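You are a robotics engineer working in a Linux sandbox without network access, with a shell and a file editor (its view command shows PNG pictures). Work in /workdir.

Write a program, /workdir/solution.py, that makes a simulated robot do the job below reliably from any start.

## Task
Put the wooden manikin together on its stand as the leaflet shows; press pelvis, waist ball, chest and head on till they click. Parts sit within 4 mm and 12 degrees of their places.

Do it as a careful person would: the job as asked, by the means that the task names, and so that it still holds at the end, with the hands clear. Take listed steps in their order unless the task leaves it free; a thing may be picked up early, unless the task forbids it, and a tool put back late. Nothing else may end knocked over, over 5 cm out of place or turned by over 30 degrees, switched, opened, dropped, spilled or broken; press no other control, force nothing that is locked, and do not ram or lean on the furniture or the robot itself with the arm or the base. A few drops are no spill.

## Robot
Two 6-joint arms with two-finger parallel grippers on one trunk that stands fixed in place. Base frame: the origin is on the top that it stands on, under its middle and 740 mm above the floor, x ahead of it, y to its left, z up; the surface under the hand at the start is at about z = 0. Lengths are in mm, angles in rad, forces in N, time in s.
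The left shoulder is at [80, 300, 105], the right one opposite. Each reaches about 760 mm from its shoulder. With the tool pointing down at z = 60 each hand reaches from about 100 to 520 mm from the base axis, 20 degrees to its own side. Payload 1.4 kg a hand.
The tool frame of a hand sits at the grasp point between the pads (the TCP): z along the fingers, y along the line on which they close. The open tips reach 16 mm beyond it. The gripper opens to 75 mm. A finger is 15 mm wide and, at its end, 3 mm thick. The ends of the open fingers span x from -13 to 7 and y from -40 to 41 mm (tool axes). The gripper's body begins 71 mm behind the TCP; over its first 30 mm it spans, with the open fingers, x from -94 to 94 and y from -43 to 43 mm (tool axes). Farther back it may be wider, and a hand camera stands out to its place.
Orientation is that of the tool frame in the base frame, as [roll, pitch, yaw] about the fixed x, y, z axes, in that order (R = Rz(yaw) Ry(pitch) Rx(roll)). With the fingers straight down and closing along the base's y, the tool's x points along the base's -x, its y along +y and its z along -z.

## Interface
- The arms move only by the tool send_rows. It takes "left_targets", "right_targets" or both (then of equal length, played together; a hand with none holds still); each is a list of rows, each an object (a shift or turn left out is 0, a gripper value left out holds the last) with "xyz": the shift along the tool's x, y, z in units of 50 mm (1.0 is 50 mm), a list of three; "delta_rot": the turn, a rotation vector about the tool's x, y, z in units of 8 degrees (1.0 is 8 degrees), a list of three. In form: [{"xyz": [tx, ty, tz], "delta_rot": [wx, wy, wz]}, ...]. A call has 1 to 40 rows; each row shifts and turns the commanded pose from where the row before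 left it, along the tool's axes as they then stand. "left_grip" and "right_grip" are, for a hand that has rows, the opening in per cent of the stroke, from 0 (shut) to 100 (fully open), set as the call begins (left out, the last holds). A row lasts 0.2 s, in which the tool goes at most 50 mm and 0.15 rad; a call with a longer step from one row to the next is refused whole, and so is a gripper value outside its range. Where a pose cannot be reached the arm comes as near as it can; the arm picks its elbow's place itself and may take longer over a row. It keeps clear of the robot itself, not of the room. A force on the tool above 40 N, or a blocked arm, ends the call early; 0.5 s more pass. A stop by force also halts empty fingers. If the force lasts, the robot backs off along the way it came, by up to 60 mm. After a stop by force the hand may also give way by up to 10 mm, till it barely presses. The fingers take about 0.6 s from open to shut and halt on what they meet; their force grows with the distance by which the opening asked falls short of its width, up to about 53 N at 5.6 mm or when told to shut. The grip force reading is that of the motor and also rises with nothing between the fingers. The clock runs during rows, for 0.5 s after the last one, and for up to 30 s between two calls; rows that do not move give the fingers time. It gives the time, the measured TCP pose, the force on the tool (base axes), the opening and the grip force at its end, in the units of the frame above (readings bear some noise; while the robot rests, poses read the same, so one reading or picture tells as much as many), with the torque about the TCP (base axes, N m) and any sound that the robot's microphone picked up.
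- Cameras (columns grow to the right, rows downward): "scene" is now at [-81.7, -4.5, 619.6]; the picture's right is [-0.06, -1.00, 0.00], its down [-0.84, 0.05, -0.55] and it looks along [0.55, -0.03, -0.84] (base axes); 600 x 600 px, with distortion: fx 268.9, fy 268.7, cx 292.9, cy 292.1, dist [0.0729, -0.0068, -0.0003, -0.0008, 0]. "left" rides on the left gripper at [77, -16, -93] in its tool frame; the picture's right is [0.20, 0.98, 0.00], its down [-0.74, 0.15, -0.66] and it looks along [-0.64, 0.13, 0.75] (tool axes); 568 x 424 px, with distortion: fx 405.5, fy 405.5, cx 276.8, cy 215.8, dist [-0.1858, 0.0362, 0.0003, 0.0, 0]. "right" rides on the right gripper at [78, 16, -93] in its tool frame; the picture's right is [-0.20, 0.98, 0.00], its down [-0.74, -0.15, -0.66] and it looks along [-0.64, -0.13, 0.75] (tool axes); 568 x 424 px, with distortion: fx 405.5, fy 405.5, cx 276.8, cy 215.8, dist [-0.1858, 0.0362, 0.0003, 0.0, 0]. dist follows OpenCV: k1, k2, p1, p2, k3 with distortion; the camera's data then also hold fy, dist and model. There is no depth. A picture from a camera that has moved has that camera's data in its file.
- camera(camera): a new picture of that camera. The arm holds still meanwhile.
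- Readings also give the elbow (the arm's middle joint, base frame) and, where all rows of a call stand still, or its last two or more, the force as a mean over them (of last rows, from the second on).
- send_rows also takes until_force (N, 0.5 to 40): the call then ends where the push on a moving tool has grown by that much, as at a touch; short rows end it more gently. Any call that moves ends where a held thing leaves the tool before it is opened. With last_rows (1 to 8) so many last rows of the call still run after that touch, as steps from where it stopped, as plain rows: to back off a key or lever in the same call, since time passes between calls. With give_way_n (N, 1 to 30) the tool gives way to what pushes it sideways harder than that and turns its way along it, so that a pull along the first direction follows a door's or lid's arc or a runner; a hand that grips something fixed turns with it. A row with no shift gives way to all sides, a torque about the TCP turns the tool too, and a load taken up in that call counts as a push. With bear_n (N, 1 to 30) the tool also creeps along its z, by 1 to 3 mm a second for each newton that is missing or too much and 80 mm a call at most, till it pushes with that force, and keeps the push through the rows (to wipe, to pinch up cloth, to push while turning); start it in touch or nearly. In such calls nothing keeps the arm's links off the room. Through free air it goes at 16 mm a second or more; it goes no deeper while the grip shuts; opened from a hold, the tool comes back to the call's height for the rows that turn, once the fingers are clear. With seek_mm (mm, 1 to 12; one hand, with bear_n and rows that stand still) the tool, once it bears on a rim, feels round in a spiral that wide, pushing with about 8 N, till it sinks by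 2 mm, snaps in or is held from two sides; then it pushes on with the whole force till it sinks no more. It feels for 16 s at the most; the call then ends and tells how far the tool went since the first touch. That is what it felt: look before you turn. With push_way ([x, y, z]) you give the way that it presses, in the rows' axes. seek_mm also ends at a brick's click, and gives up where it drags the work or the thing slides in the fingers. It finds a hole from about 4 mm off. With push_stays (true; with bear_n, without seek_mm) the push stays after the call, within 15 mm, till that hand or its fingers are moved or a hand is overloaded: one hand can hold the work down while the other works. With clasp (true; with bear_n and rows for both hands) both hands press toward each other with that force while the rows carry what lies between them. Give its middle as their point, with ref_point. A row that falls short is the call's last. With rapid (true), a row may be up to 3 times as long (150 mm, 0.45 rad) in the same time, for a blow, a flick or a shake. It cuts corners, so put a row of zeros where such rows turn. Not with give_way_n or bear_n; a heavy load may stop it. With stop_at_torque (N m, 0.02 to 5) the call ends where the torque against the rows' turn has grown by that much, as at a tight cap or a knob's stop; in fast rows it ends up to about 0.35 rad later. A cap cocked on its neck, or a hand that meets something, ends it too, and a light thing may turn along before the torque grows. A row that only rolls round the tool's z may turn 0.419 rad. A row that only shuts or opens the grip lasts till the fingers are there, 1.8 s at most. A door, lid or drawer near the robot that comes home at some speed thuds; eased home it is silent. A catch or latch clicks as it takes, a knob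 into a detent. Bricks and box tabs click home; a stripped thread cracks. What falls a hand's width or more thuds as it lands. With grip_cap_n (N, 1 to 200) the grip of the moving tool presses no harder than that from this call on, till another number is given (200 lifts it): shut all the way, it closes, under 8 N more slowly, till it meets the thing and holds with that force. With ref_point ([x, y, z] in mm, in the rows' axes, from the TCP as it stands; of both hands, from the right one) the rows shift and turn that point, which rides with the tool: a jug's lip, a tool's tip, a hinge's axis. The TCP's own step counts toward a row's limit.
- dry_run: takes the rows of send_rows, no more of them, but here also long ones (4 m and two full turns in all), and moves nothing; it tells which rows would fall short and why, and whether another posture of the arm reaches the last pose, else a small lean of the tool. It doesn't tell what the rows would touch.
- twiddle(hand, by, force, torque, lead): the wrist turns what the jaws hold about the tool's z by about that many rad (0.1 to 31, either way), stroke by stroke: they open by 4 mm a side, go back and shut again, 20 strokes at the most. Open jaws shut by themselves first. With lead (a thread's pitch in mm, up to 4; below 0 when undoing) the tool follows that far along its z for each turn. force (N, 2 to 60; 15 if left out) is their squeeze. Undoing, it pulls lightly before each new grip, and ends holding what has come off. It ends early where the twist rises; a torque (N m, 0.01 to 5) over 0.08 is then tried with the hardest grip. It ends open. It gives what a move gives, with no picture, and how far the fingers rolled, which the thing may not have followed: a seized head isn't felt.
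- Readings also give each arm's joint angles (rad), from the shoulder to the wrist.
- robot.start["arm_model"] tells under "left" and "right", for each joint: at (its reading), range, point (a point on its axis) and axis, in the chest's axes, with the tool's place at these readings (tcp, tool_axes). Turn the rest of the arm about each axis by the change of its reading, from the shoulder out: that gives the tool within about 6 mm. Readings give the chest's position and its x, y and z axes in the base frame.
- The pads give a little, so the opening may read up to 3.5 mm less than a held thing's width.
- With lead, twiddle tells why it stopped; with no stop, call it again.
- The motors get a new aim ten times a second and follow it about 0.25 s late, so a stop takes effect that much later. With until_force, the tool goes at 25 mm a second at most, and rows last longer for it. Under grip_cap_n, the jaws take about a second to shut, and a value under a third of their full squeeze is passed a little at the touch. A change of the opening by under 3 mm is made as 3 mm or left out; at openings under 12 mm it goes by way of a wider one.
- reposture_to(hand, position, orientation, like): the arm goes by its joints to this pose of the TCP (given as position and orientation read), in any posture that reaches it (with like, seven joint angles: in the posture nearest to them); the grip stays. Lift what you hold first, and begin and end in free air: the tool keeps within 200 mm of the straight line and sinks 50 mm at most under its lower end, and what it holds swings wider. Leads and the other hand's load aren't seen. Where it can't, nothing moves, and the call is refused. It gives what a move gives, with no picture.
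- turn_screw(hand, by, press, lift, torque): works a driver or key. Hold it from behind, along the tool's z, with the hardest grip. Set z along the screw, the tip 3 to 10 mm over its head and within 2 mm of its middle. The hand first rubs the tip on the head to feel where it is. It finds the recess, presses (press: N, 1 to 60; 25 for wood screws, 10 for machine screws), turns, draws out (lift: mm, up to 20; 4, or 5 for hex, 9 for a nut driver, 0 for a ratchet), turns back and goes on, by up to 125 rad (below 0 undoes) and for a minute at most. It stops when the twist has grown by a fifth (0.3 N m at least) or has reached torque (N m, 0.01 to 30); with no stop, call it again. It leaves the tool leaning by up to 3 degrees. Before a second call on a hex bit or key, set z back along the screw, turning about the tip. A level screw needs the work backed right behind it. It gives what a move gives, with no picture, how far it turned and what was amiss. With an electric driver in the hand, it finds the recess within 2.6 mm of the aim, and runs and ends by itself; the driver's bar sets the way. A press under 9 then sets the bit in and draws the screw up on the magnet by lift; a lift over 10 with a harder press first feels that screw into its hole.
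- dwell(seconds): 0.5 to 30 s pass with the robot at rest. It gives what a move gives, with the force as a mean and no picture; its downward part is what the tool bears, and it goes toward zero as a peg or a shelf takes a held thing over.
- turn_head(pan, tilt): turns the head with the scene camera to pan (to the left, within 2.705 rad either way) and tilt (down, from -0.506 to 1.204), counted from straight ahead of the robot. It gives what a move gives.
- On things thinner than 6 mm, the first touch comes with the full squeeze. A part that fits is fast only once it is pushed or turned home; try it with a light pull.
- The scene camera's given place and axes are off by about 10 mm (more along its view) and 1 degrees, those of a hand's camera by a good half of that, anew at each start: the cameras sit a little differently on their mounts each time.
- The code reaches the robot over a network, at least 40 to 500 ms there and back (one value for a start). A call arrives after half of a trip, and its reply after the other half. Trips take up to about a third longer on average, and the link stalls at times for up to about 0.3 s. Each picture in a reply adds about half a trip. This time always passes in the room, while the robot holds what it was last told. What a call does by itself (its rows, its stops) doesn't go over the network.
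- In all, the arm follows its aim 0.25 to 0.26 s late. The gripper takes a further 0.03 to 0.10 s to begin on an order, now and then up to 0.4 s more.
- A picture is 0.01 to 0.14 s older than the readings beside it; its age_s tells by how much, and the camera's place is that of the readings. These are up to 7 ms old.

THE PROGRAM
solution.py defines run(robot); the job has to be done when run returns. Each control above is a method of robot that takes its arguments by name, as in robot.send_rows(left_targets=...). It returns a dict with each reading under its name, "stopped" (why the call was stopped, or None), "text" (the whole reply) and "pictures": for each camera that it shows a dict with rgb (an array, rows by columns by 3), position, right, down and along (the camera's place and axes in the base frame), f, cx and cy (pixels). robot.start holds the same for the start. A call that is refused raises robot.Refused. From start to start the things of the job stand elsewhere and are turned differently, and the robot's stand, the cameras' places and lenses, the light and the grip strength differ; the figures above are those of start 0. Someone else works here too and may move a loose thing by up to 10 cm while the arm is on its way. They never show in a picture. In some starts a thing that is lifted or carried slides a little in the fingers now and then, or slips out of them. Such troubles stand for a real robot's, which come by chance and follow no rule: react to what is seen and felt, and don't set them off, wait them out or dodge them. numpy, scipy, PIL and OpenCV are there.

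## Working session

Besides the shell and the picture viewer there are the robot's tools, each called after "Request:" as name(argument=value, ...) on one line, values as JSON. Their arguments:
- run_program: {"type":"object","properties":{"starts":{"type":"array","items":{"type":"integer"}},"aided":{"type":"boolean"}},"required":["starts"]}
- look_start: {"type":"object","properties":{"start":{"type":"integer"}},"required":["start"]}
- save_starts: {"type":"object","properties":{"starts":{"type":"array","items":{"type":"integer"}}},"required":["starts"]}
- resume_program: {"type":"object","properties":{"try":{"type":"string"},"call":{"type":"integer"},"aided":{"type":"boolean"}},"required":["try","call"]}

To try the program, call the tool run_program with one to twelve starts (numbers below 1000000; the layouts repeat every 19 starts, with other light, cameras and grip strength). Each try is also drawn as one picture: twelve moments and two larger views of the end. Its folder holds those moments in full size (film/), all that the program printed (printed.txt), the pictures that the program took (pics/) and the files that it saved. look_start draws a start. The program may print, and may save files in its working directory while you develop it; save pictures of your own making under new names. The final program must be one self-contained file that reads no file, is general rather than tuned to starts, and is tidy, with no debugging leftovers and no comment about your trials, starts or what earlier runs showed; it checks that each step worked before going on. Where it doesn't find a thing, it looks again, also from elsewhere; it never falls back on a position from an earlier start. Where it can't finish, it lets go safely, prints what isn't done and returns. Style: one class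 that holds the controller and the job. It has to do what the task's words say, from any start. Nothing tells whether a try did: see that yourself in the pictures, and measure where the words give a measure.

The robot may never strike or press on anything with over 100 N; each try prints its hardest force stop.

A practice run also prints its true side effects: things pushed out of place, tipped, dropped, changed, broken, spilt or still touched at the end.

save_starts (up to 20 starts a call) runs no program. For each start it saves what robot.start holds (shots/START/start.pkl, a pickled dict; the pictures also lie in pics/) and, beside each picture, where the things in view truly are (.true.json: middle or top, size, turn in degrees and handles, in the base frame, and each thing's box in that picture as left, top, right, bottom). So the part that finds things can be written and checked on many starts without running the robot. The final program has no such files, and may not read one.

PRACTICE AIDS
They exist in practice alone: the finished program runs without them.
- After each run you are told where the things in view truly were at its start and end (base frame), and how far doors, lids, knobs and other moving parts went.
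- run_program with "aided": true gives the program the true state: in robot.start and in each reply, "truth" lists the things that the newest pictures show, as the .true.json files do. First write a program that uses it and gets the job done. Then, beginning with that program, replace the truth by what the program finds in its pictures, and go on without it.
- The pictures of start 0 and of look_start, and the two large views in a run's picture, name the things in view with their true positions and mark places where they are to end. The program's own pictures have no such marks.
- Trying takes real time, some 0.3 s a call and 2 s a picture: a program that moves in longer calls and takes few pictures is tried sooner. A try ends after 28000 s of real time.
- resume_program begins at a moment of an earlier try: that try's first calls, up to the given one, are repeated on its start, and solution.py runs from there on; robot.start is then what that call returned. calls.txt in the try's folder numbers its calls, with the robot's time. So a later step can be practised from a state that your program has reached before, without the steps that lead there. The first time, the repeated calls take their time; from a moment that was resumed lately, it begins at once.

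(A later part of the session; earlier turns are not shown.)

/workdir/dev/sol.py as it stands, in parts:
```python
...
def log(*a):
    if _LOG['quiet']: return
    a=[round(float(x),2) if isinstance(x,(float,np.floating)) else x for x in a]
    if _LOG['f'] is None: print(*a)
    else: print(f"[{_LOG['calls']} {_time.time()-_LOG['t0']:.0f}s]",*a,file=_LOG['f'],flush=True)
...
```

```bash
cd /workdir/dev && cat src/60_seeing.py
```

```text
    # ------------------------------------------------------------ seeing

    def shoot(self, hand, spread=FIXED_VIEW):
        """A new view from a hand's camera."""
        for holder, arm in self.arms.items():
            if arm.held:
                arm.held.pose = self.tool(holder) @ arm.grasp
        view = self.make_view(hand, self.robot.camera(camera=hand)["pictures"][hand], spread)
        if self.arms[hand].mount is not None:
            view.pose = view.prior = self.expected_camera(view)[0]
            self.develop(view)
        return view

    def make_view(self, hand, picture, spread):
        rgb, filled = straighten(picture)
        axes = Rotation.from_matrix(np.array([picture[way] for way in ("right", "down", "along")]).T).as_matrix()
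        given, other = make_pose(axes, picture["position"]), OTHER[hand]
        return Record(hand=hand, rgb=rgb, filled=filled, given=given, pose=given, prior=given, spread=spread,
                      play=self.arms[hand].play, read_tool=self.read_pose(hand), gap=self.gap(hand),
                      other_hand=hand_screens(other, self.tool(other), self.gap(other), PALM))

    def develop(self, view):
        """Adds the maps that outlines are looked for in, and marks what the hand itself leaves open."""
        rgb = view.rgb.astype(np.float32) / self.arms[view.hand].white
        view.tones = np.dstack([cv2.GaussianBlur(rgb, (0, 0), 0.7) @ TONE_MIX.T, woodiness(rgb)])
        view.usable = cv2.erode(view.filled.astype(np.float32), np.ones((7, 7)))
        own_hand = hand_screens(view.hand, inverse(self.mount(view.hand)), view.gap)
        view.open = view.usable * (1 - covered_by(np.eye(4), [row[:2] for row in own_hand], 4))

    def mount(self, hand):
        """Where the camera truly is in the tool's frame."""
        arm = self.arms[hand]
        return arm.mount @ make_pose(turn(arm.errors[3:6]), arm.errors[:3])

    def expected_camera(self, view):
        arm = self.arms[view.hand]
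        joints = solve_joints(view.hand, view.given @ inverse(arm.mount))
        return true_camera(view.hand, joints, view.play, arm.errors, arm.mount)

    def screens(self, view):
        """All that may hide something in a view."""
        rows = hand_screens(view.hand, view.pose @ inverse(self.mount(view.hand)), view.gap) + view.other_hand
        return gather_screens(rows + [(piece, thing.pose, 0.7, thing) for thing in self.things
                                      if thing.pose is not None for piece in thing.kind.pieces])

    def camera_equations(self, views, tracks, tolerance):
        """What the joint readings say about the views' poses. With tracks, the arms' errors are found anew."""
        if tracks is None:
            weight = np.concatenate([view.spread for view in views]) ** -2.0
            return np.diag(weight), -weight * np.concatenate([deviation(view.pose, view.prior) for view in views])
        expected = [self.expected_camera(view) for view in views]
        change = np.concatenate([np.kron([view.hand == hand for hand in HANDS], by_errors)
                                 for view, (_, by_errors) in zip(views, expected)])
        off = np.concatenate([deviation(view.pose, pose) for view, (pose, _) in zip(views, expected)])
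        off += change @ np.concatenate([self.arms[hand].errors for hand in HANDS])
        gain = np.tile(ERROR_SPREAD, 2)[:, None] ** 2 * change.T
        weight = np.linalg.inv(np.diag(np.tile(SURVEY_VIEW, len(views)) ** 2) + change @ gain)
        for hand, errors in zip(HANDS, (gain @ weight @ off).reshape(2, -1)):
            self.arms[hand].errors = errors
        firmness, pull, miss = track_equations(np.array([view.pose for view in views]), tracks, tolerance)
        self.last_cal = miss, off @ weight @ off / len(off)  #D
        return firmness + weight, -pull - weight @ off

    def fit(self, views, things, reaches, tracks=None):
        """Moves things and views from where they are expected till the outlines lie on the pictures' edges.

        There is a round for each reach (in pixels). Afterwards a thing's support tells what share of its
        outline was found.
        """
        for moving in [*things, *views]:
            moving.pose = moving.prior
        first = 6 * len(things)
        size = first + 6 * len(views)
        screens, edges = [self.screens(view) for view in views if things], {}
        for number, reach in enumerate(reaches):
            terms = []
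            for (i, view), (j, thing) in product(enumerate(views), enumerate(things)):
                if number == 0 or reach != reaches[number - 1] and (i, j) in edges:
                    edges[i, j] = visible_edges(view, thing, screens[i], max(EDGE_SPACING, reach))
                    if len(edges[i, j].points) < 4:
                        del edges[i, j]
                if (i, j) in edges:
                    terms.append((np.r_[6 * j:6 * j + 6, first + 6 * i:first + 6 * i + 6],
                                  measure_edges(view, thing, edges[i, j], reach), edges[i, j]))
            known, drawn = np.zeros((size, size)), np.zeros(size)
            known[first:, first:], drawn[first:] = self.camera_equations(views, tracks, 0.6 * reach)
            for j, thing in enumerate(things):
                known[6 * j:6 * j + 6, 6 * j:6 * j + 6] = thing.firmness
                drawn[6 * j:6 * j + 6] = -thing.firmness @ deviation(thing.pose, thing.prior)
            step = np.zeros(size)
            for _ in range(3):
                firmness, pull = known.copy(), drawn.copy()
                for place, change, edge in terms:
                    left = (edge.miss - change @ step[place]) / (0.7 * reach)
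                    weight = edge.sure / (1 + left ** 2) ** 2 / max(0.8, 0.6 * reach) ** 2
                    firmness[np.ix_(place, place)] += change.T * weight @ change
                    pull[place] += change.T @ (weight * edge.miss)
                step = np.linalg.solve(firmness, pull)
            for moving, part in zip([*things, *views], step.reshape(-1, 6)):
                moving.pose = nudge(moving.pose, part)
        for j, thing in enumerate(things):
            mine = [edge for (_, k), edge in edges.items() if k == j]
            thing.seen = sum(len(edge.miss) for edge in mine)
            found = sum((edge.sure * np.exp(-0.5 * (edge.miss / 1.2) ** 2)).sum() for edge in mine)
            thing.support = found / (thing.seen + 10)
        for view in views if tracks else ():
            view.prior = view.pose

    def refit(self, views, things, guesses, enough=CERTAIN):
        """Fits things with the first of them starting from each of some poses in turn, and keeps the best outcome."""
        outcomes = []
        for guess in guesses:
            things[0].prior = guess
            self.fit(views, things, [10, 6, 4, 2.5, 1.5, 1.5])
            favour = 0 if outcomes else 0.02 + 3 / (things[0].seen + 10)
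            outcomes.append((things[0].support + favour, [vars(each).copy() for each in things + views]))
            if things[0].support > enough:
                break
        if len(outcomes)>1: log('    guesses',np.array([o[0] for o in outcomes]))  #D
        for each, state in zip(things + views, max(outcomes, key=lambda outcome: outcome[0])[1]):
            vars(each).update(state)

    def recheck(self, views, thing):
        """Fits a thing anew. A loose one counts as missing if the views show that it is gone."""
        loose = not self.holder(thing)
        stands = loose and thing.pose[2, 2] > 0.997 and thing.kind is not ARM
        pose = upright(thing.pose, thing.pose[2, 3]) if stands else thing.pose
        free = loose and self.on_table(thing)
        if free:
            expect(thing, (1.8, 1.0, 0.015 if stands else 0.05, 0.1), pose)
        else:
            expect(thing, (0.6, 0.8, 0.012, 0.02) if loose else (1.8, 1.8, 0.05, 0.1), pose)
        self.refit(views, [thing], [pose, *shift(about(2, np.arange(6 * free) * np.pi / 3)[..., 0] * 7) @ pose], FOUND + 0.05)
        log('recheck',thing.kind.name,deviation(thing.pose,pose)*[1,1,1,57,57,57],thing.support,thing.seen); self.snap('re',views[:2],[thing])  #D
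        if thing.seen < 25 or thing.support < STILL_THERE:
            thing.pose = pose
        if loose and thing.seen >= 25 and thing.support < (GONE if thing.faint else STILL_THERE):
            self.lose(thing)

    def emptied_seats(self, views):
        """The filled seats on which some views that are fitted to the figure show no part, less those that a click locks."""
        figure, filled = self.figure, [seat for seat in self.seats if seat.pose is not None]
        parts = [expect(make_thing(seat.kind, figure.pose @ seat.pose), (3, 1, 0.05, 0.05)) for seat in filled]
        things, self.things = self.things, [thing for thing in self.things if thing is not figure] + parts
        self.fit([Record(**{**vars(view), "prior": view.pose}) for view in views], parts, [10, 6, 4, 2.5, 1.5])
        self.things = things
        log('  seats',[(s.name,p.seen,round(float(p.support),2)) for s,p in zip(filled,parts) if p.seen>20 and p.support<0.3]); self.last_seats=[(s.name,p.seen,p.support) for s,p in zip(filled,parts)]  #D
        return [seat for number, (seat, part) in enumerate(zip(filled, parts)) if part.seen > 50 and part.support < GONE
                and (seat.kind is ARM or not any(later.fast and later.kind.tight for later in filled[number:]))]

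    def check_figure(self, views):
        """Counts the parts that have come off the figure as missing again."""
        for seat in self.emptied_seats(views)[::-1]:
            seat.fast = False
            if not any(above.under is seat and above.pose is not None for above in self.seats):
                self.things.append(make_thing(seat.kind, self.figure.pose @ seat.pose))
                self.lose(self.things[-1])
                seat.pose = None
                self.figure.kind = figure_kind(self.seats)

    def lose(self, thing, fallen=False):
        """Counts a thing as missing. It is to be looked for where it last rested, and on the table under it."""
        thing.haunt = thing.haunt if fallen else thing.pose
        rest, below = carry(thing.haunt, thing.kind.middle), middle_of(thing) * (1, 1, 0)
        if thing is self.figure or np.linalg.norm(rest - below) < 60:
            self.clues[:0] = [below]
        else:
            self.clues[:0] = [below, rest] if fallen else [rest, below]
        thing.pose, self.searched = None, []

    # ------------------------------------------------------------ finding the kit

    def survey(self):
        """Views of the table and the leaflet from high above, with each hand in turn."""
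        views = []
        for hand in HANDS:
            for joints in SURVEY[hand]:
                with suppress(Setback):
                    self.travel(hand, joints, rest=3)
                    views.append(self.shoot(hand))
            self.travel(hand, PARK)
        return views

    def calibrate(self, views):
        """Finds the errors of both arms and cameras from the spots that the views share. Gives those spots."""
        for hand, arm in self.arms.items():
            mine = [view for view in views if view.hand == hand]
            mounts = np.array([inverse(view.read_tool) @ view.given for view in mine])
            arm.mount = make_pose(Rotation.from_matrix(mounts[:, :3, :3]).mean().as_matrix(), mounts[:, :3, 3].mean(0))
            arm.white = white_of(mine)
        tracks = feature_tracks(views)
        self.fit(views, [], [100] * 3 + [30] * 2 + [12] * 2 + [5] * 2 + [2.5] * 2 + [1.5] * 3, tracks)
        for view in views:
            self.develop(view)
        log('calib',len(tracks.view),self.last_cal)  #D
        return tracks

    def find_kit(self, views, tracks):
        """Finds the posts with the hanging arms and the stand, and levels the calibration by them."""
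        xs, ys, masks = np.arange(150, 600, 4.0), np.arange(-520, 440, 4.0), [view.open for view in views]
        columns = wood_volume(views, masks, make_grid(xs, ys, np.arange(30, 135, 10.0))).mean(2)
        best = 0.0
        for yaw in np.arange(-0.3, 0.31, 0.02):
            offsets = np.outer([229, -229, 256, -256], about(2, yaw)[:2, 1]) / 4
            both = sum(np.sqrt(ndimage.shift(columns, -offset, order=1) + 0.01) for offset in offsets)
            if both.max() > best:
                i, j = np.unravel_index(both.argmax(), both.shape)
                best, between = both.max(), make_pose(about(2, yaw), (xs[i], ys[j], BOARD_TOP))
        posts = [make_thing(POST, between @ make_pose(about(2, half), (0, y, 0))) for y, half in ((229, 0), (-229, np.pi))]
        hanging = [make_thing(ARM, post.pose @ shift(UP * POST.height) @ ARM_DROOP) for post in posts]
        stand = make_thing(STAND, make_pose(between[:3, :3], find_disc(views, carry(between, (-90, 0, 0)))))
        self.things = [stand, *posts, *hanging]
        self.fit(views, [expect(thing, (10, 10, 0.03, 0.05)) for thing in self.things], [12, 12, 8, 8, 5, 3, 2])
        log('kit',[(t.kind.name,t.pose[:3,3],round(t.support,2)) for t in self.things])  #D
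        for thing in (stand, *posts):
            expect(thing, (20, 0.1, 0.001, 0.1), upright(thing.pose, BOARD_TOP))
        for thing in hanging:
            expect(thing, (20, 20, 0.1, 0.1))
        self.fit(views, self.things, [4, 3, 3, 2, 1.5, 1.5], tracks)
        log('kit',self.last_cal,[(t.kind.name,t.pose[:3,3],round(t.support,2)) for t in self.things])  #D
        for hand in HANDS: log(self.arms[hand].errors*np.r_[1,1,1,[57.3]*9,1,1,1,57.3,57.3])  #D
        if min(thing.support for thing in self.things) < STILL_THERE:
            raise Setback("the stand and the posts are not made out")
        self.figure = stand
        left, right = (post.pose[:2, 3] for post in posts)
        self.board = make_pose(about(2, np.arctan2(*((left - right) * (-1, 1)))), (*(left + right) / 2, 0)) @ shift((35, -5, 0))

    def furnish(self):
        """Covers trunk, leaflet, pins, walls and whatever may stand to the sides of the kit with balls."""
        y, z = np.mgrid[-LEAFLET_HALF:LEAFLET_HALF + 1:20, 0:LEAFLET_TOP:16].reshape(2, -1)
        balls = [as_balls(np.c_[LEAFLET_FOOT + LEAFLET_LEAN * z + 12, y, z], 18),
                 as_balls(np.pad(BOARD_PINS, (0, 1))[:-1] + UP * (BOARD_TOP + 3), 2)]
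        for wall in (np.mgrid[-480:280:70, -720:-719, 30:600:70], np.mgrid[345:346, -650:660:70, 30:500:70]):
            balls.append(as_balls(wall.reshape(3, -1).T, 70))
        ys = np.concatenate([carry(inverse(self.board) @ thing.pose, thing.kind.rough_skin)[:, 1] for thing in self.things
                             if thing.pose is not None])
        for side, (beyond, radius) in product((1, -1), ((22, 22), (52, 22), (70, 40), (125, 40), (180, 40))):
            edge, x = max(BOARD_HALF[1] + 50, (side * ys).max() + 3), np.arange(-280, 120, 0.8 * radius)
            balls.append(as_balls(np.c_[x, 0 * x + side * (edge + beyond), 0 * x + radius], radius))
        balls = np.concatenate(balls)
        self.furniture = np.r_[TRUNK, np.c_[carry(self.board, balls[:, :3]), balls[:, 3]]]

    def missing(self):
        return [thing for thing in self.things if thing.pose is None]

    def missing_kinds(self):
        return list({thing.kind.name: thing.kind for thing in self.missing()}.values())

    def find_loose(self, views, middle, half):
        """Looks for the missing things on a patch of the table. Gives the places of wood that was not made out."""
        grid = make_grid(*(np.arange(a, b, VOXEL) for a, b in zip((*middle - half, 1), (*middle + half, 90))))
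        places, z = grid[:, :, :1], grid[0, 0, :, 2]
        x, y, _ = np.moveaxis(carry(inverse(self.board), places), -1, 0)
        alive = (z > self.floor(places) + 2) & ((np.abs(y) > LEAFLET_HALF) | (x < LEAFLET_FOOT + LEAFLET_LEAN * z - 12))
        likely = np.interp(np.abs(y[..., 0]), BOARD_HALF[1] + np.array([60, 110]), (1, 0.2))
        volume, masks = np.zeros(alive.shape, np.float32), [view.open for view in views]
        unclear, explained = [], [thing for thing in self.things if thing.pose is not None]
        for _ in range(25):
            if explained:
                placed = [(piece, thing.pose) for thing in explained for piece in thing.kind.pieces if piece.stuff != "black"]
                masks = [mask * (1 - covered_by(view.prior, placed, 3)) for view, mask in zip(views, masks)]
                volume[alive] = wood_volume(views, masks, grid[alive])
                alive, explained = volume > 0.1, []
            mass = ndimage.gaussian_filter(np.maximum(volume - 0.4, 0).sum(2), 2) * likely
            if mass.max() < 0.3 or not self.missing():
                break
            spot = grid[np.unravel_index(mass.argmax(), mass.shape)][0]
            best = self.identify(nearest_views(views, spot + UP * 20, 7), self.guess_poses(volume, grid[0, 0, 0], spot))
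            log('  blob',spot[:2],float(mass.max()),best.kind.name,float(best.support),best.seen)  #D
            if best.support > FOUND:
                explained = [next(thing for thing in self.missing() if thing.kind is best.kind)]
                explained[0].pose = best.pose
            else:
                likely *= np.linalg.norm(grid[:, :, 0] - spot, axis=-1) > (20 if best.support > DOUBTFUL else 35)
                unclear += [spot] * int(best.support > DOUBTFUL)
        return unclear

    def views_round(self, point):
        """Up to six views of a point from different sides."""
        views, eyes = [], []
        for _ in range(10):
            with suppress(Setback):
                hand, joints, eye = self.plan_viewing(point, eyes)
                eyes.append(eye)
                self.travel(hand, joints, rest=3)
                views.append(self.shoot(hand, LOOSE_VIEW))
            if len(views) == 6:
                break
        return views

    def search(self):
        """Takes new views round the next clue and looks in them for the missing things."""
        def is_near(pose, distance):
            return pose is not None and np.linalg.norm(pose[:2, 3] - spot[:2]) < distance

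        spot = self.clues.pop(0)
        self.searched.append(spot[:2])
        views = self.views_round(np.r_[spot[:2], max(spot[2], 30)])
        log('search',spot,len(views)); self.keep_survey(views,f"search{_LOG['calls']}")  #D
        if len(views) < 3:
            return
        if self.figure.pose is None:
            self.find_figure(views, spot)
        elif is_near(self.figure.pose, 160):
            self.recheck(views, self.figure)
        if self.figure.pose is None:
            return
        self.check_figure(views)
        for thing in self.things:
            if thing.kind.rests and is_near(thing.pose, 130) and not self.holder(thing):
                self.recheck(views, thing)
        missed = [thing for thing in self.missing() if is_near(thing.haunt, 130)]
        for thing in missed:
            self.find_at_haunt(views, thing)
        unclear = self.find_loose(views, spot[:2], np.array([140, 140]))
        for thing in missed:
            thing.faint = thing.pose is not None and np.linalg.norm(deviation(thing.pose, thing.haunt)[:3]) < 3
        self.clues[:0] = [place for place in unclear if cdist([place[:2]], self.searched).min() > 50][:1]

    def find_at_haunt(self, views, thing):
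        """Looks for a missing thing where it last rested. On a peg or a socket it may have been left askew."""
        expect(thing, (3, 3, 0.1, 0.1), thing.haunt)
        perched = not self.on_table(thing)
        steps = self.chance.normal((0, 0, 6, 0, 0, 0), (2.5, 2.5, 3, 0.1, 0.1, 0.1), (40 * perched, 6))
        self.refit(views, [thing], [thing.haunt, *(nudge(thing.haunt, step) for step in steps)])
        self.refit(views, [thing], [thing.pose])
        log('  haunt',thing.kind.name,thing.support,thing.seen,deviation(thing.pose,thing.haunt)*[1,1,1,57,57,57])  #D
        if thing.support < (FOUND - 0.08 if perched else CERTAIN):
            thing.pose = None

    def find_figure(self, views, near):
        figure = expect(self.figure, (4, 0.5, 0.003, 0.15), shift(find_disc(views, near)))
        self.refit(views, [figure], figure.pose @ make_pose(about(2, np.radians([0, 15, -15, 30, -30, 50, -50, 70, -70]))))
        log('figure',figure.pose[:3,3],figure.support)  #D
        if figure.support < STILL_THERE:
            figure.pose = None

    def identify(self, views, guesses):
        """The best of some guesses, or a better thing at its place in any way that it can rest."""
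        best = self.best_fit(views, guesses)
        place = np.r_[middle_of(best)[:2], self.floor(middle_of(best), 0)]
        kinds = [] if best.support < DOUBTFUL else [best.kind] if best.support > CERTAIN else self.missing_kinds()
        return self.best_fit(views, [best] + [make_thing(kind, resting(kind, rotation, place)) for kind in kinds
                                              for rest in kind.rests for rotation in headings(kind, rest, 12)])

    def best_fit(self, views, guesses):
        """Of some things that are guessed to rest at about the same place, the one that fits best."""
        def evidence(thing):
            points = carry(thing.pose, thing.kind.rough_skin)
            sunk, afloat = -(points[:, 2] - self.floor(points, -4)).min(), (points[:, 2] - self.floor(points)).min()
            thing.support -= 0.05 * max(sunk - 2, afloat - 4, 0)
            return (thing.support - 0.45) * thing.seen if thing.support > 0.45 else thing.support - 1

        for thing in guesses:
            self.fit(views, [expect(thing, (5, 2, 0.1, 0.3))], [8, 5, 3])
        guesses = sorted(guesses, key=evidence)[-4:]
        for thing in guesses:
            self.fit(views, [expect(thing, (5, 3, 0.2, 0.3))], [5, 3, 2, 1.5])
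        return max(guesses, key=evidence)

    def guess_poses(self, volume, origin, spot):
        """Things of the missing kinds in the resting poses near a spot that best fill a volume of wood."""
        places = spot + np.c_[np.mgrid[-7:8, -7:8].reshape(2, -1).T * VOXEL, np.zeros(225)]
        places[:, 2] = self.floor(places, 0)
        guesses = []
        for kind in self.missing_kinds():
            core = kind.core[::len(kind.core) // 120 + 1]
            for rest in kind.rests:
                scored = []
                for rotation in headings(kind, rest, 24):
                    offset = -np.r_[(core @ rotation.T)[:, :2].mean(0), (kind.points @ rotation[2]).min()]
                    cells = (places[:, None] + core @ rotation.T + offset - origin) / VOXEL
                    filling = ndimage.map_coordinates(volume, cells.transpose(2, 0, 1), order=0).mean(1)
                    scored.append((filling.max(), make_pose(rotation, places[filling.argmax()] + offset)))
                scored.sort(key=lambda row: -row[0])
                turned = [row for row in scored if np.linalg.norm(deviation(row[1], scored[0][1])[3:]) > 1.25]
                guesses += [((filling - 0.3) * len(kind.core) ** 0.3, make_thing(kind, pose))
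                            for filling, pose in scored[:1] + turned[:1]]
        return [thing for _, thing in sorted(guesses, key=lambda row: -row[0])[:12]]
```

```bash
cd /workdir/runs && for d in 048_* 049_* 050_* 052_* 053_*; do echo "$d: $(grep -c '' $d/calls.txt) calls; $(grep -h 'Setback' $d/printed.txt | cut -c10-75 | sort | uniq -c | tr '\n' ';' | tr -s ' ')"; done; cat /workdir/tmp/o[01].txt
```

```text
048_start51: 573 calls; 
048_start52: 614 calls;  1 the right arm stopped: stopped in row 6 (right hand): the held thi;
048_start55: 582 calls;  1 the right arm stopped: out of reach;
048_start57: 530 calls; 
048_start58: 569 calls; 
048_start78: 619 calls;  5 no hand gets at the head; 1 the right arm stopped: stopped in row 11 (right hand): the held th; 1 the stand is not where it was;
049_start60: 567 calls;  3 the left arm finds no clear way; 2 the left arm stopped: out of reach;
049_start61: 594 calls; 
049_start62: 586 calls; 
049_start63: 537 calls; 
049_start64: 500 calls; 
049_start97: 624 calls;  1 the head is not to be seen; 10 the right arm stopped: out of reach;
050_start116: 808 calls;  1 the fingers missed the arm; 1 the head is not to be seen; 19 the right arm stopped: out of reach;
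050_start65: 526 calls; 
050_start66: 751 calls;  1 the right arm stopped: out of reach;
050_start67: 641 calls; 
050_start68: 538 calls; 
050_start69: 571 calls; 
052_start116: 95 calls; 
052_start2: 81 calls; 
052_start21: 90 calls; 
052_start97: 134 calls; 
053_start135: 582 calls; 
053_start40: 618 calls;  1 the right arm stopped: out of reach; 1 the right arm stopped: stopped in row 6 (right hand): the held thi; 1 the stand is not where it was;
053_start59: 565 calls;  1 the right arm stopped: out of reach;
053_start72: 546 calls; 
053_start73: 641 calls;  1 the fingers missed the arm;
053_start75: 617 calls; 
```

```bash
cd /workdir/runs && for d in 053_start40 053_start59 050_start66; do echo == $d; grep -n -B7 -A1 "SETBACK.*out of reach" $d/log.txt | cut -c1-260; done
```

```text
== 053_start40
710-[539 1588s]   mv r 20  at [171.5 -91.3  63.3] lag [-0.5  1.3  1.9] F [0.3, 0.3, 0.8] gap 46.9 0.0  
711-[540 1589s] recheck head [-1.08 -0.38 -0.17  0.29  1.   -1.12] 0.79 68
712-[541 1590s]   mv r 3  at [181.2 -85.   44.8] lag [-0.2  0.9  1.1] F [-0.9, -0.4, 2.0] gap 46.9 0.0  
713-[542 1591s]   mv r 5  at [189.9 -80.5  31.2] lag [-0.5  1.   2.3] F [0.1, -0.3, 1.1] gap 46.9 0.1  
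714-[543 1591s]   close 0.5 81 [ 0.12  0.45 -0.41  0.06 -0.28 -0.29] [ 0.74 -0.39 -2.79]
715-[544 1594s]   mv r 1 {'right_grip': 0.0, 'grip_cap_n': 30.0} at [190.  -81.1  29.4] lag [-0.4  0.4  0.5] F [-0.1, 0.0, 0.1] gap 29.7 27.1  
716-[545 1596s]   mv r 7  at [189.7 -82.1  37. ] lag [ -0.7  -1.1 -21.6] F [-0.1, -0.6, -1.3] gap 29.7 27.3  ['right hand out of reach, approached as far as the arm can: row 3 (row 3: the arm would meet the other arm; short by 6.0 mm and 0.0 rad)']
717:[547 1598s] SETBACK the right arm stopped: out of reach
718-[548 1600s] CHECKPOINT 548 1318.1
== 053_start59
683-[501 1567s]   mv r 18  at [ 151.8 -253.5   58.8] lag [ 2.4 -2.3  2.1] F [0.2, -1.1, 0.7] gap 0.0 31.8  
684-[502 1569s]   mv r 8  at [ 134.7 -251.8   22.6] lag [-0.1 -2.7  2.9] F [-0.5, -1.6, 2.5] gap 0.0 32.2  
685-[503 1571s]   mv r 2  at [ 134.6 -250.9   22.3] lag [-0.4 -3.8  4.6] F [-4.0, -1.3, 4.2] gap 0.0 32.3  
686-[504 1574s]   mv r 2  at [ 134.6 -250.7   22.1] lag [-0.7 -5.1  6.2] F [0.0, -2.8, 5.3] gap 0.0 32.4  
687-[505 1582s]   mv r 18  at [ 134.6 -250.7   22.1] lag [ 13.9 -38.4   7.6] F [0.3, -1.8, 4.9] gap 0.0 32.4  
688-[506 1589s]   mv r 14  at [ 134.6 -250.7   22.1] lag [ 30.1 -68.7   7.3] F [-0.1, -2.0, 4.7] gap 0.0 32.3  
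689-[507 1592s]   mv r 15  at [ 134.6 -250.7   22.1] lag [  52.6 -106.3    6.7] F [1.4, -3.3, 4.4] gap 0.0 32.1  ['right hand out of reach, approached as far as the arm can: row 5 (row 5: the arm would meet the other arm; short by 3.0 mm and 0.017 rad)']
690:[509 1598s] SETBACK the right arm stopped: out of reach
691-[509 1598s] CHECKPOINT 509 1269.3
== 050_start66
857-[639 2252s]   down [-0.04  0.81 -0.01] 0
858-[641 2257s]     guesses [0.45 0.41 0.4  0.13 0.13 0.4  0.12 0.13]
859-[641 2257s]   in hand [-0.63 -0.52  0.38  1.19 -0.86  0.22] 0.41 129 side 0.54 (np.float64(0.73), 288, array([-0.1,  0.3, -1.2,  0. ,  0.1, -0.3]))
860-[641 2258s]   seated [-0.62  0.18  0.82]
861-[642 2267s]   mv r 2  at [ 316.3 -251.1  244.8] lag [-2.3 -3.2  1.3] F [2.5, 3.3, -1.3] gap 14.0 29.5  
862-[643 2270s]   mv r 1 {'right_grip': 30.0} at [ 314.6 -250.8  245. ] lag [-3.9 -2.8  1.6] F [0.3, 1.0, -0.6] gap 22.9 0.1  
863-[644 2271s]   mv r 8  at [ 297.6 -277.3  268.2] lag [-2.5 -0.4  0.2] F [-0.2, 2.7, -1.5] gap 22.9 0.0  ['right hand out of reach, approached as far as the arm can: row 6 (row 6: joint 4 at its end (1 is at the shoulder); short by 4.0 mm and 0.0 rad)']
864:[646 2273s] SETBACK the right arm stopped: out of reach
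865-[646 2273s] CHECKPOINT 646 1503.6
```

```bash
cd /workdir/runs && sed -n 668,720p 053_start59/log.txt | cut -c1-230; sed -n 503,510p 053_start59/calls.txt | cut -c1-300; grep -n "def log_move" -A12 ../dev/devhooks.py
```

```text
[499 1468s] search [ 119.52 -210.97    0.  ] 6
[499 1468s]   seats []
[499 1468s]   haunt head 0.93 268 [-10.61   6.27  -1.25   2.03  -2.04   9.28]
[499 1468s] CHECKPOINT 499 1207.6
[499 1485s] push options [16.5  93.56  0.  ] 0.01 3000 10 11.82 1.0
[499 1496s] push options [25.65 70.48  0.  ] 0.01 3000 7 11.8 -0.19
[499 1506s] push options [-47.5   82.27   0.  ] 0.02 3000 1 16.39 3.43
[499 1512s] push options [-47.5   82.27   0.  ] 0.02 3000 96 2.47 -0.19
[499 1519s] push options [-32.49  89.27   0.  ] 0.02 3000 1 19.81 4.72
[499 1524s] push options [-32.49  89.27   0.  ] 0.02 3000 87 5.02 -0.79
[499 1533s] push options [-16.5   93.56   0.  ] 0.02 3000 54 7.33 -0.15
[499 1539s] push options [ 0. 95.  0.] 0.02 3000 1 38.95 13.97
[499 1543s] push options [ 0. 95.  0.] 0.02 3000 33 8.22 1.98
[499 1543s] PLAN push right [-47.5   82.27   0.  ] [ 129.02 -247.89    4.85] [-0.37  0.06 -0.93]
[500 1560s]   mv r 1 {'right_grip': 0.0} at [ 294.6 -408.1  233.1] lag [-0.6 -1.6  1.1] F [-0.7, 0.0, -0.4] gap 0.0 32.2  
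[501 1567s]   mv r 18  at [ 151.8 -253.5   58.8] lag [ 2.4 -2.3  2.1] F [0.2, -1.1, 0.7] gap 0.0 31.8  
[502 1569s]   mv r 8  at [ 134.7 -251.8   22.6] lag [-0.1 -2.7  2.9] F [-0.5, -1.6, 2.5] gap 0.0 32.2  
[503 1571s]   mv r 2  at [ 134.6 -250.9   22.3] lag [-0.4 -3.8  4.6] F [-4.0, -1.3, 4.2] gap 0.0 32.3  
[504 1574s]   mv r 2  at [ 134.6 -250.7   22.1] lag [-0.7 -5.1  6.2] F [0.0, -2.8, 5.3] gap 0.0 32.4  
[505 1582s]   mv r 18  at [ 134.6 -250.7   22.1] lag [ 13.9 -38.4   7.6] F [0.3, -1.8, 4.9] gap 0.0 32.4  
[506 1589s]   mv r 14  at [ 134.6 -250.7   22.1] lag [ 30.1 -68.7   7.3] F [-0.1, -2.0, 4.7] gap 0.0 32.3  
[507 1592s]   mv r 15  at [ 134.6 -250.7   22.1] lag [  52.6 -106.3    6.7] F [1.4, -3.3, 4.4] gap 0.0 32.1  ['right hand out of reach, approached as far as the arm can: row 5 (row 5: the arm would meet the other arm; short by 3.0
[509 1598s] SETBACK the right arm stopped: out of reach
[509 1598s] CHECKPOINT 509 1269.3
[510 1600s]   mv l 7  at [ 201.9 -144.6  181.1] lag [ 1.7 -2.  -3.5] F [0.6, -3.4, 1.3] gap 25.1 0.0  
[512 1605s]   mv r 17  at [ 294.2 -404.6  228.3] lag [-0.8  1.8 -4. ] F [0.1, 0.8, -1.3] gap 0.0 32.6  
[513 1616s]   mv l 40  at [  37.7 -141.4  196.4] lag [ 3.4 -0.5 -1.5] F [-4.9, 10.4, -6.0] gap 25.1 0.1  
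[514 1617s]   mv l 4  at [  37.2 -141.   196.8] lag [ 1.9 -0.1 -1.2] F [0.2, 1.2, -0.5] gap 25.1 0.1  
[516 1624s]   mv l 30  at [131.6  10.9 197.6] lag [ 2.  -1.1 -1.7] F [1.0, -0.3, -0.3] gap 25.1 0.1  
[518 1627s]   mv l 8  at [141.9 -52.4 142.8] lag [ 2.  -0.1 -0.4] F [0.0, 0.4, 1.2] gap 25.1 0.1  
[520 1634s]   mv r 25  at [  -4.6 -168.3  156.2] lag [0.4 1.5 1.2] F [-0.3, 0.7, 0.5] gap 0.0 32.2  
[522 1640s]   mv r 23  at [ 293.9 -405.7  231. ] lag [-1.1  1.1 -1.2] F [0.1, 1.6, 0.5] gap 0.0 32.8  
[523 1644s]   mv l 18  at [ 93.7  40.4 200.3] lag [ 1.8 -0.5 -2.7] F [1.3, -0.1, 1.1] gap 25.1 0.2  
[524 1645s] search [  77.36 -158.02    0.  ] 6
[524 1645s]   seats [('right thigh', 28, 0.24)]
[524 1645s]   haunt head 0.01 191 [-0.76  0.11 -0.    1.33  0.76  1.63]
[524 1647s]   blob [ 105.36 -202.02] 4.64 head 0.89 218
[524 1647s] CHECKPOINT 524 1327.1
[524 1654s] PLAN head right fit 8 8.27 [ 124.93 -223.62    8.96] 31.6 [-8.46 -6.15 35.9 ] [ 0.77  0.56 -0.31]
[525 1660s]   mv r 1 {'right_grip': 52.8} at [ 294.2 -405.6  230.7] lag [-0.7  1.4 -1.5] F [-0.7, 0.7, -1.6] gap 40.0 0.1  
[526 1666s]   mv r 32  at [ 119.3 -176.7   59.3] lag [1.2 1.4 0.2] F [0.0, -0.9, 0.9] gap 40.0 0.0  
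[527 1667s] recheck head [-1.64 -0.46 -0.23  0.1   0.03 -0.12] 0.8 95
[528 1668s]   mv r 3  at [ 111.5 -188.5   41.2] lag [1.6 0.2 0.2] F [1.6, 1.6, 0.2] gap 40.0 0.0  
[529 1669s]   mv r 5  at [ 105.7 -196.8   27.2] lag [1.3 0.5 1.1] F [1.7, 2.6, 0.3] gap 40.0 0.0  
[530 1670s]   mv r 2  at [ 105.6 -196.7   27.2] lag [2.3 0.7 2. ] F [2.8, 1.2, 1.7] gap 40.0 0.0  
[531 1671s]   mv r 2  at [ 105.2 -196.6   27.1] lag [3.  1.1 2.9] F [2.6, 2.2, 1.9] gap 40.0 0.0  
[532 1672s]   close 0.57 118 [-0.04  0.36 -0.26 -0.28 -0.21 -0.21] [-1.12  0.12 -1.66]
[533 1673s]   mv r 1 {'right_grip': 0.0, 'grip_cap_n': 30.0} at [ 103.6 -198.    25.8] lag [ 1.3 -0.2  1.6] F [1.3, 1.2, -0.4] gap 29.8 28.1  
[534 1674s]   mv r 4  at [ 103.8 -196.6   30.8] lag [ 1.4  0.6 -2. ] F [0.6, -1.2, -1.5] gap 29.8 27.3  
[535 1677s]   mv r 9  at [ 112.8 -177.4   64.2] lag [-1.   0.7 -1.6] F [-0.7, -1.5, -1.6] gap 29.8 27.5  
[536 1677s]     guesses [0.59 0.52 0.57 0.51 0.57 0.45 0.2  0.16]
[536 1677s]   in hand [ 0.21  0.19 -0.75  0.16 -0.54  1.57] 0.54 88 side -0.07
[536 1677s] CHECKPOINT 536 1361.6
503 1253.5 s send_rows
504 1254.9 s send_rows
505 1259.5 s send_rows
506 1263.5 s send_rows
507 1265.5 s send_rows
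508 1268.0 s dwell
509 1269.3 s reposture_to
510 1272.0 s send_rows
```

```bash
cd /workdir/dev && cat > t82.py <<'EOF'
import re,glob,numpy as np
R=[]
for f in sorted(glob.glob('/workdir/runs/04[5-9]_*/log.txt')+glob.glob('/workdir/runs/05[0-3]_*/log.txt')):
    for l in open(f):
        m=re.match(r'\[(\d+) .*mv (.) (\d+).* lag \[(.*?)\] F \[(.*?)\] gap (\S+) (\S+)(.*)',l)
        if m: R.append((f.split('/')[3],int(m[1]),np.linalg.norm([float(x) for x in m[4].split()]),np.linalg.norm([float(x) for x in m[5].split(',')]),m[8].strip()[:60],l))
lag=np.array([r[2] for r in R]);F=np.array([r[3] for r in R]); clean=np.array([not r[4] or 'snap' in r[4] for r in R])
print(len(R))
for a,b in ((0,3),(3,6),(6,10),(10,15),(15,20),(20,30),(30,99)):
    k=(F>=a)&(F<b)&clean
    if k.any(): print(a,b,k.sum(),np.percentile(lag[k],[50,90,99,99.9,100]).round(1))
for r in R:
    if (not r[4]) and r[2]>9+1.2*r[3]: print(r[0],r[5][:170].strip())
EOF
python3 t82.py | head -70; cat /workdir/tmp/o[01].txt
```

```text
9718
0 3 7259 [ 2.6  5.1  8.7 15.3 32. ]
3 6 1657 [ 2.8  9.2 37.9 54.  75.4]
6 10 514 [ 3.8 48.8 70.1 80.  81.7]
10 15 205 [ 38.1  83.6 117.2 136.3 137.8]
15 20 27 [ 78.5 107.6 122.5 124.9 125.2]
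20 30 1 [98.6 98.6 98.6 98.6 98.6]
046_start21 [79 79s]   mv r 28  at [ 101.8 -201.7   16.8] lag [19.   5.5 -4. ] F [6.5, 0.7, 3.5] gap 0.0 31.9
048_start51 [373 1236s]   mv r 5  at [ 333.  -138.9  187.4] lag [ 4.7  5.8 12.8] F [-0.6, -0.4, 3.3] gap 37.5 54.2
048_start51 [374 1239s]   mv r 4  at [ 333.  -139.4  186.5] lag [ 7.3 10.8 20.6] F [1.7, -0.1, 9.3] gap 37.5 53.7
048_start51 [375 1242s]   mv r 4  at [ 332.9 -140.   186.1] lag [11.2 15.1 28.3] F [-0.2, 0.3, 10.0] gap 37.5 54.2
048_start51 [408 1330s]   mv l 7  at [ 331.4 -128.4  215.2] lag [ 4.2 -9.6 22.7] F [-1.5, 2.3, 1.4] gap 28.8 52.6
048_start51 [409 1334s]   mv l 6  at [ 331.5 -128.   214. ] lag [  8.  -17.3  40.3] F [-0.8, 2.8, 2.6] gap 28.8 51.9
048_start51 [410 1338s]   mv l 6  at [ 331.1 -128.   212.7] lag [ 13.3 -25.8  57. ] F [0.7, 0.6, 8.4] gap 28.8 52.9
048_start51 [411 1342s]   mv l 6  at [ 330.6 -126.5  210.9] lag [ 17.7 -34.4  72. ] F [-1.4, 1.5, 8.7] gap 28.8 52.6
048_start51 [462 1490s]   mv r 7  at [ 327.3 -134.9  262.7] lag [ 5.1  3.7 23.5] F [-0.9, -1.2, 1.7] gap 60.2 50.2
048_start51 [463 1494s]   mv r 6  at [ 327.5 -134.8  262. ] lag [10.3  6.6 40.8] F [-0.7, -0.1, 5.2] gap 60.2 50.3
048_start51 [511 1621s]   mv r 6  at [ 422.6 -392.1  119.7] lag [  0.1  -3.1 -18.1] F [0.4, 0.8, -4.9] gap 14.2 30.3
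048_start51 [562 1779s]   mv r 7  at [ 328.3 -135.3  311. ] lag [ 6.   3.2 26. ] F [-0.5, 1.3, 5.4] gap 30.0 53.3
048_start51 [563 1786s]   mv r 6  at [ 328.  -134.5  309.1] lag [10.9  6.  41.8] F [-0.7, 0.4, 6.5] gap 30.0 53.4
048_start51 [564 1792s]   mv r 6  at [ 328.1 -134.8  306.5] lag [17.1 12.5 56.3] F [-0.8, 1.2, 11.0] gap 30.0 52.9
048_start52 [397 1240s]   mv l 6  at [339.  -41.8 184.1] lag [ 5.6 -8.1 17.7] F [-1.5, -1.1, 4.2] gap 37.4 52.8
048_start52 [398 1244s]   mv l 5  at [339.2 -41.7 183.4] lag [ 12.2 -15.7  31.1] F [-0.5, 0.0, 6.6] gap 37.4 52.7
048_start52 [399 1248s]   mv l 5  at [339.3 -40.9 181.7] lag [ 18.7 -24.4  42.9] F [-0.9, 0.4, 10.9] gap 37.4 52.8
048_start52 [400 1252s]   mv l 5  at [339.  -39.9 180.8] lag [ 25.  -31.5  54.2] F [0.5, -0.9, 13.4] gap 37.4 53.1
048_start52 [439 1357s]   mv r 6  at [336.9 -53.9 216.8] lag [ 4.7  7.1 18.7] F [-0.2, 0.3, 3.7] gap 28.6 48.9
048_start52 [440 1361s]   mv r 5  at [337.2 -54.1 216. ] lag [ 8.2 13.3 30.3] F [-0.4, -1.0, 6.2] gap 28.6 49.4
048_start52 [501 1544s]   mv r 6  at [337.8 -46.  259.7] lag [ 2.   4.5 16.5] F [-2.3, -0.8, 2.4] gap 37.2 52.5
048_start52 [502 1547s]   mv r 5  at [337.6 -46.6 258.9] lag [ 4.2  9.1 29.3] F [-1.1, -0.5, 5.3] gap 37.2 51.9
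048_start52 [503 1550s]   mv r 5  at [337.6 -46.3 258.1] lag [ 5.5 15.6 41.5] F [-1.1, -0.9, 8.8] gap 37.2 52.2
048_start52 [603 1828s]   mv r 6  at [337.6 -52.7 310.5] lag [ 0.3  3.  19.2] F [1.2, -0.1, 4.4] gap 30.2 52.6
048_start52 [604 1833s]   mv r 5  at [337.8 -53.1 308.6] lag [ 1.   6.6 34.3] F [-0.5, -0.3, 5.0] gap 30.2 51.9
048_start52 [605 1838s]   mv r 5  at [337.8 -54.1 306.8] lag [ 2.4  9.8 49.1] F [0.0, 0.6, 6.5] gap 30.2 52.2
048_start55 [330 1091s]   mv l 6  at [273.3  17.  185.3] lag [ 4.6 -7.5 16.5] F [0.2, 0.3, 3.8] gap 36.7 48.6
048_start55 [331 1095s]   mv l 5  at [273.   17.3 184.5] lag [  7.5 -15.   28.1] F [-1.3, 0.6, 5.9] gap 36.7 49.2
048_start55 [332 1098s]   mv l 5  at [272.9  17.6 184. ] lag [ 10.6 -23.1  39.2] F [-0.1, 0.1, 10.4] gap 36.7 48.6
048_start55 [379 1206s]   mv r 6  at [271.6   6.7 215.4] lag [ 6.2 10.  20. ] F [1.4, 0.8, 5.1] gap 29.1 49.0
048_start55 [380 1209s]   mv r 5  at [271.6   6.1 214.4] lag [ 9.1 18.2 33.5] F [0.7, -0.4, 8.6] gap 29.1 48.9
048_start55 [443 1382s]   mv l 6  at [273.   12.3 258.3] lag [ 1.1 -5.8 16.5] F [0.8, -0.9, 6.3] gap 37.2 48.7
048_start55 [444 1385s]   mv l 5  at [273.2  12.6 257.8] lag [  2.1 -12.1  28.1] F [-0.7, 1.2, 7.0] gap 37.2 49.0
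048_start55 [445 1388s]   mv l 5  at [272.5  13.  256.8] lag [  4.3 -18.7  38.9] F [0.7, 0.9, 10.7] gap 37.2 49.0
048_start55 [572 1764s]   mv r 7  at [272.8  11.7 308.5] lag [ 5.   6.  21.3] F [-0.4, 0.0, 3.3] gap 29.6 48.9
048_start55 [573 1768s]   mv r 5  at [273.1  11.1 306.1] lag [ 6.5 12.2 34.3] F [0.8, 1.2, 7.8] gap 29.6 48.3
048_start57 [322 1165s]   mv l 5  at [329.  -47.7 187.8] lag [13.2 -9.  27.1] F [0.8, 0.3, 7.2] gap 60.2 51.6
048_start57 [323 1169s]   mv l 5  at [328.5 -47.5 187.1] lag [ 20.3 -13.1  38.8] F [1.4, -2.0, 10.8] gap 60.2 50.6
048_start57 [361 1277s]   mv l 7  at [332.7 -45.3 213.9] lag [ 6.1 -9.5 21.1] F [-1.8, 0.3, 3.4] gap 28.9 51.7
048_start57 [362 1281s]   mv l 6  at [333.  -44.7 213.1] lag [ 13.  -17.2  36.9] F [0.7, -0.2, 8.1] gap 28.9 51.5
048_start57 [363 1286s]   mv l 6  at [332.7 -44.  211.9] lag [ 19.6 -25.1  51.1] F [-2.1, 0.9, 9.2] gap 28.9 51.1
048_start57 [364 1291s]   mv l 5  at [332.1 -43.7 210.9] lag [ 24.9 -33.4  64.1] F [-0.2, 0.7, 13.1] gap 28.9 51.4
048_start57 [402 1397s]   mv r 6  at [327.  -48.  260.7] lag [-0.4  1.5 22.3] F [-0.7, -0.3, 4.6] gap 60.2 51.3
048_start57 [403 1401s]   mv r 5  at [326.4 -48.8 259.2] lag [-1.   5.7 37.1] F [0.2, 0.3, 7.6] gap 60.2 51.2
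048_start57 [404 1405s]   mv r 5  at [326.6 -48.7 258.3] lag [ 0.3  8.8 51.1] F [0.3, 0.2, 10.1] gap 60.2 51.6
048_start57 [405 1409s]   mv r 5  at [326.5 -48.8 256.5] lag [ 1.4 13.9 64.1] F [-0.4, 0.4, 12.5] gap 60.2 50.9
048_start57 [520 1781s]   mv l 7  at [329.9 -48.2 311. ] lag [ 3.2  0.5 21.4] F [-0.5, -2.1, 6.4] gap 29.4 51.9
048_start57 [521 1786s]   mv l 5  at [329.8 -49.3 309.2] lag [ 5.9 -1.2 36.7] F [-1.2, 0.9, 6.2] gap 29.4 51.5
048_start58 [99 457s]   mv l 13  at [ 325.6 -113.1   70.1] lag [ 2.5 -4.5 11.9] F [0.4, -0.2, 1.8] gap 3.7 32.2
048_start58 [113 501s]   mv l 5  at [ 323.9 -112.4   62.5] lag [ 1.6 -4.6 12.2] F [0.2, -0.2, 3.0] gap 3.7 32.9
048_start58 [313 1190s]   mv r 13  at [ 322.3 -161.5  152.6] lag [ 4.9  5.4 11.9] F [-0.9, -0.3, 3.1] gap 24.6 30.4
048_start58 [356 1301s]   mv l 7  at [ 324.6 -138.4  187.2] lag [ 3.4 -9.5 23.5] F [-1.5, 2.8, 1.2] gap 36.6 50.4
048_start58 [357 1306s]   mv l 6  at [ 324.6 -137.6  186.2] lag [  6.8 -17.7  41.7] F [0.1, -0.7, 6.8] gap 36.6 50.4
048_start58 [358 1310s]   mv l 6  at [ 324.6 -137.3  184.9] lag [ 12.7 -25.5  58.3] F [-0.2, -0.6, 9.0] gap 36.6 50.2
048_start58 [359 1314s]   mv l 6  at [ 323.8 -136.   183.1] lag [ 16.  -34.9  73.9] F [0.6, -1.2, 13.7] gap 36.6 50.8
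048_start58 [397 1425s]   mv r 5  at [ 323.  -147.9  218.4] lag [ 6.4  7.8 13.6] F [1.4, -0.5, 4.9] gap 28.8 50.2
048_start58 [398 1428s]   mv r 5  at [ 322.8 -148.3  217.5] lag [10.2 13.  22.6] F [0.3, 0.3, 7.2] gap 28.8 50.9
048_start58 [455 1600s]   mv l 7  at [ 324.5 -142.5  259.7] lag [ 2.6 -6.2 23.9] F [-2.5, 2.7, -1.0] gap 37.3 51.0
048_start58 [456 1605s]   mv l 6  at [ 325.  -142.3  258.7] lag [  3.5 -11.9  42.9] F [-2.4, 2.4, 3.3] gap 37.3 50.8
048_start58 [457 1609s]   mv l 6  at [ 325.  -141.7  257.5] lag [  7.9 -18.5  60.9] F [2.0, -2.4, 10.5] gap 37.3 50.8
048_start58 [458 1614s]   mv l 6  at [ 324.8 -140.8  256.2] lag [ 10.6 -24.8  77.6] F [4.2, -4.4, 15.1] gap 37.3 51.2
048_start58 [558 1886s]   mv r 6  at [ 321.  -149.8  310.9] lag [ 3.7  6.1 18.3] F [0.4, -0.5, 5.2] gap 29.4 50.8
048_start58 [559 1890s]   mv r 5  at [ 322.1 -150.9  309. ] lag [ 4.1 10.1 29.9] F [-1.2, 1.1, 4.3] gap 29.4 50.9
```

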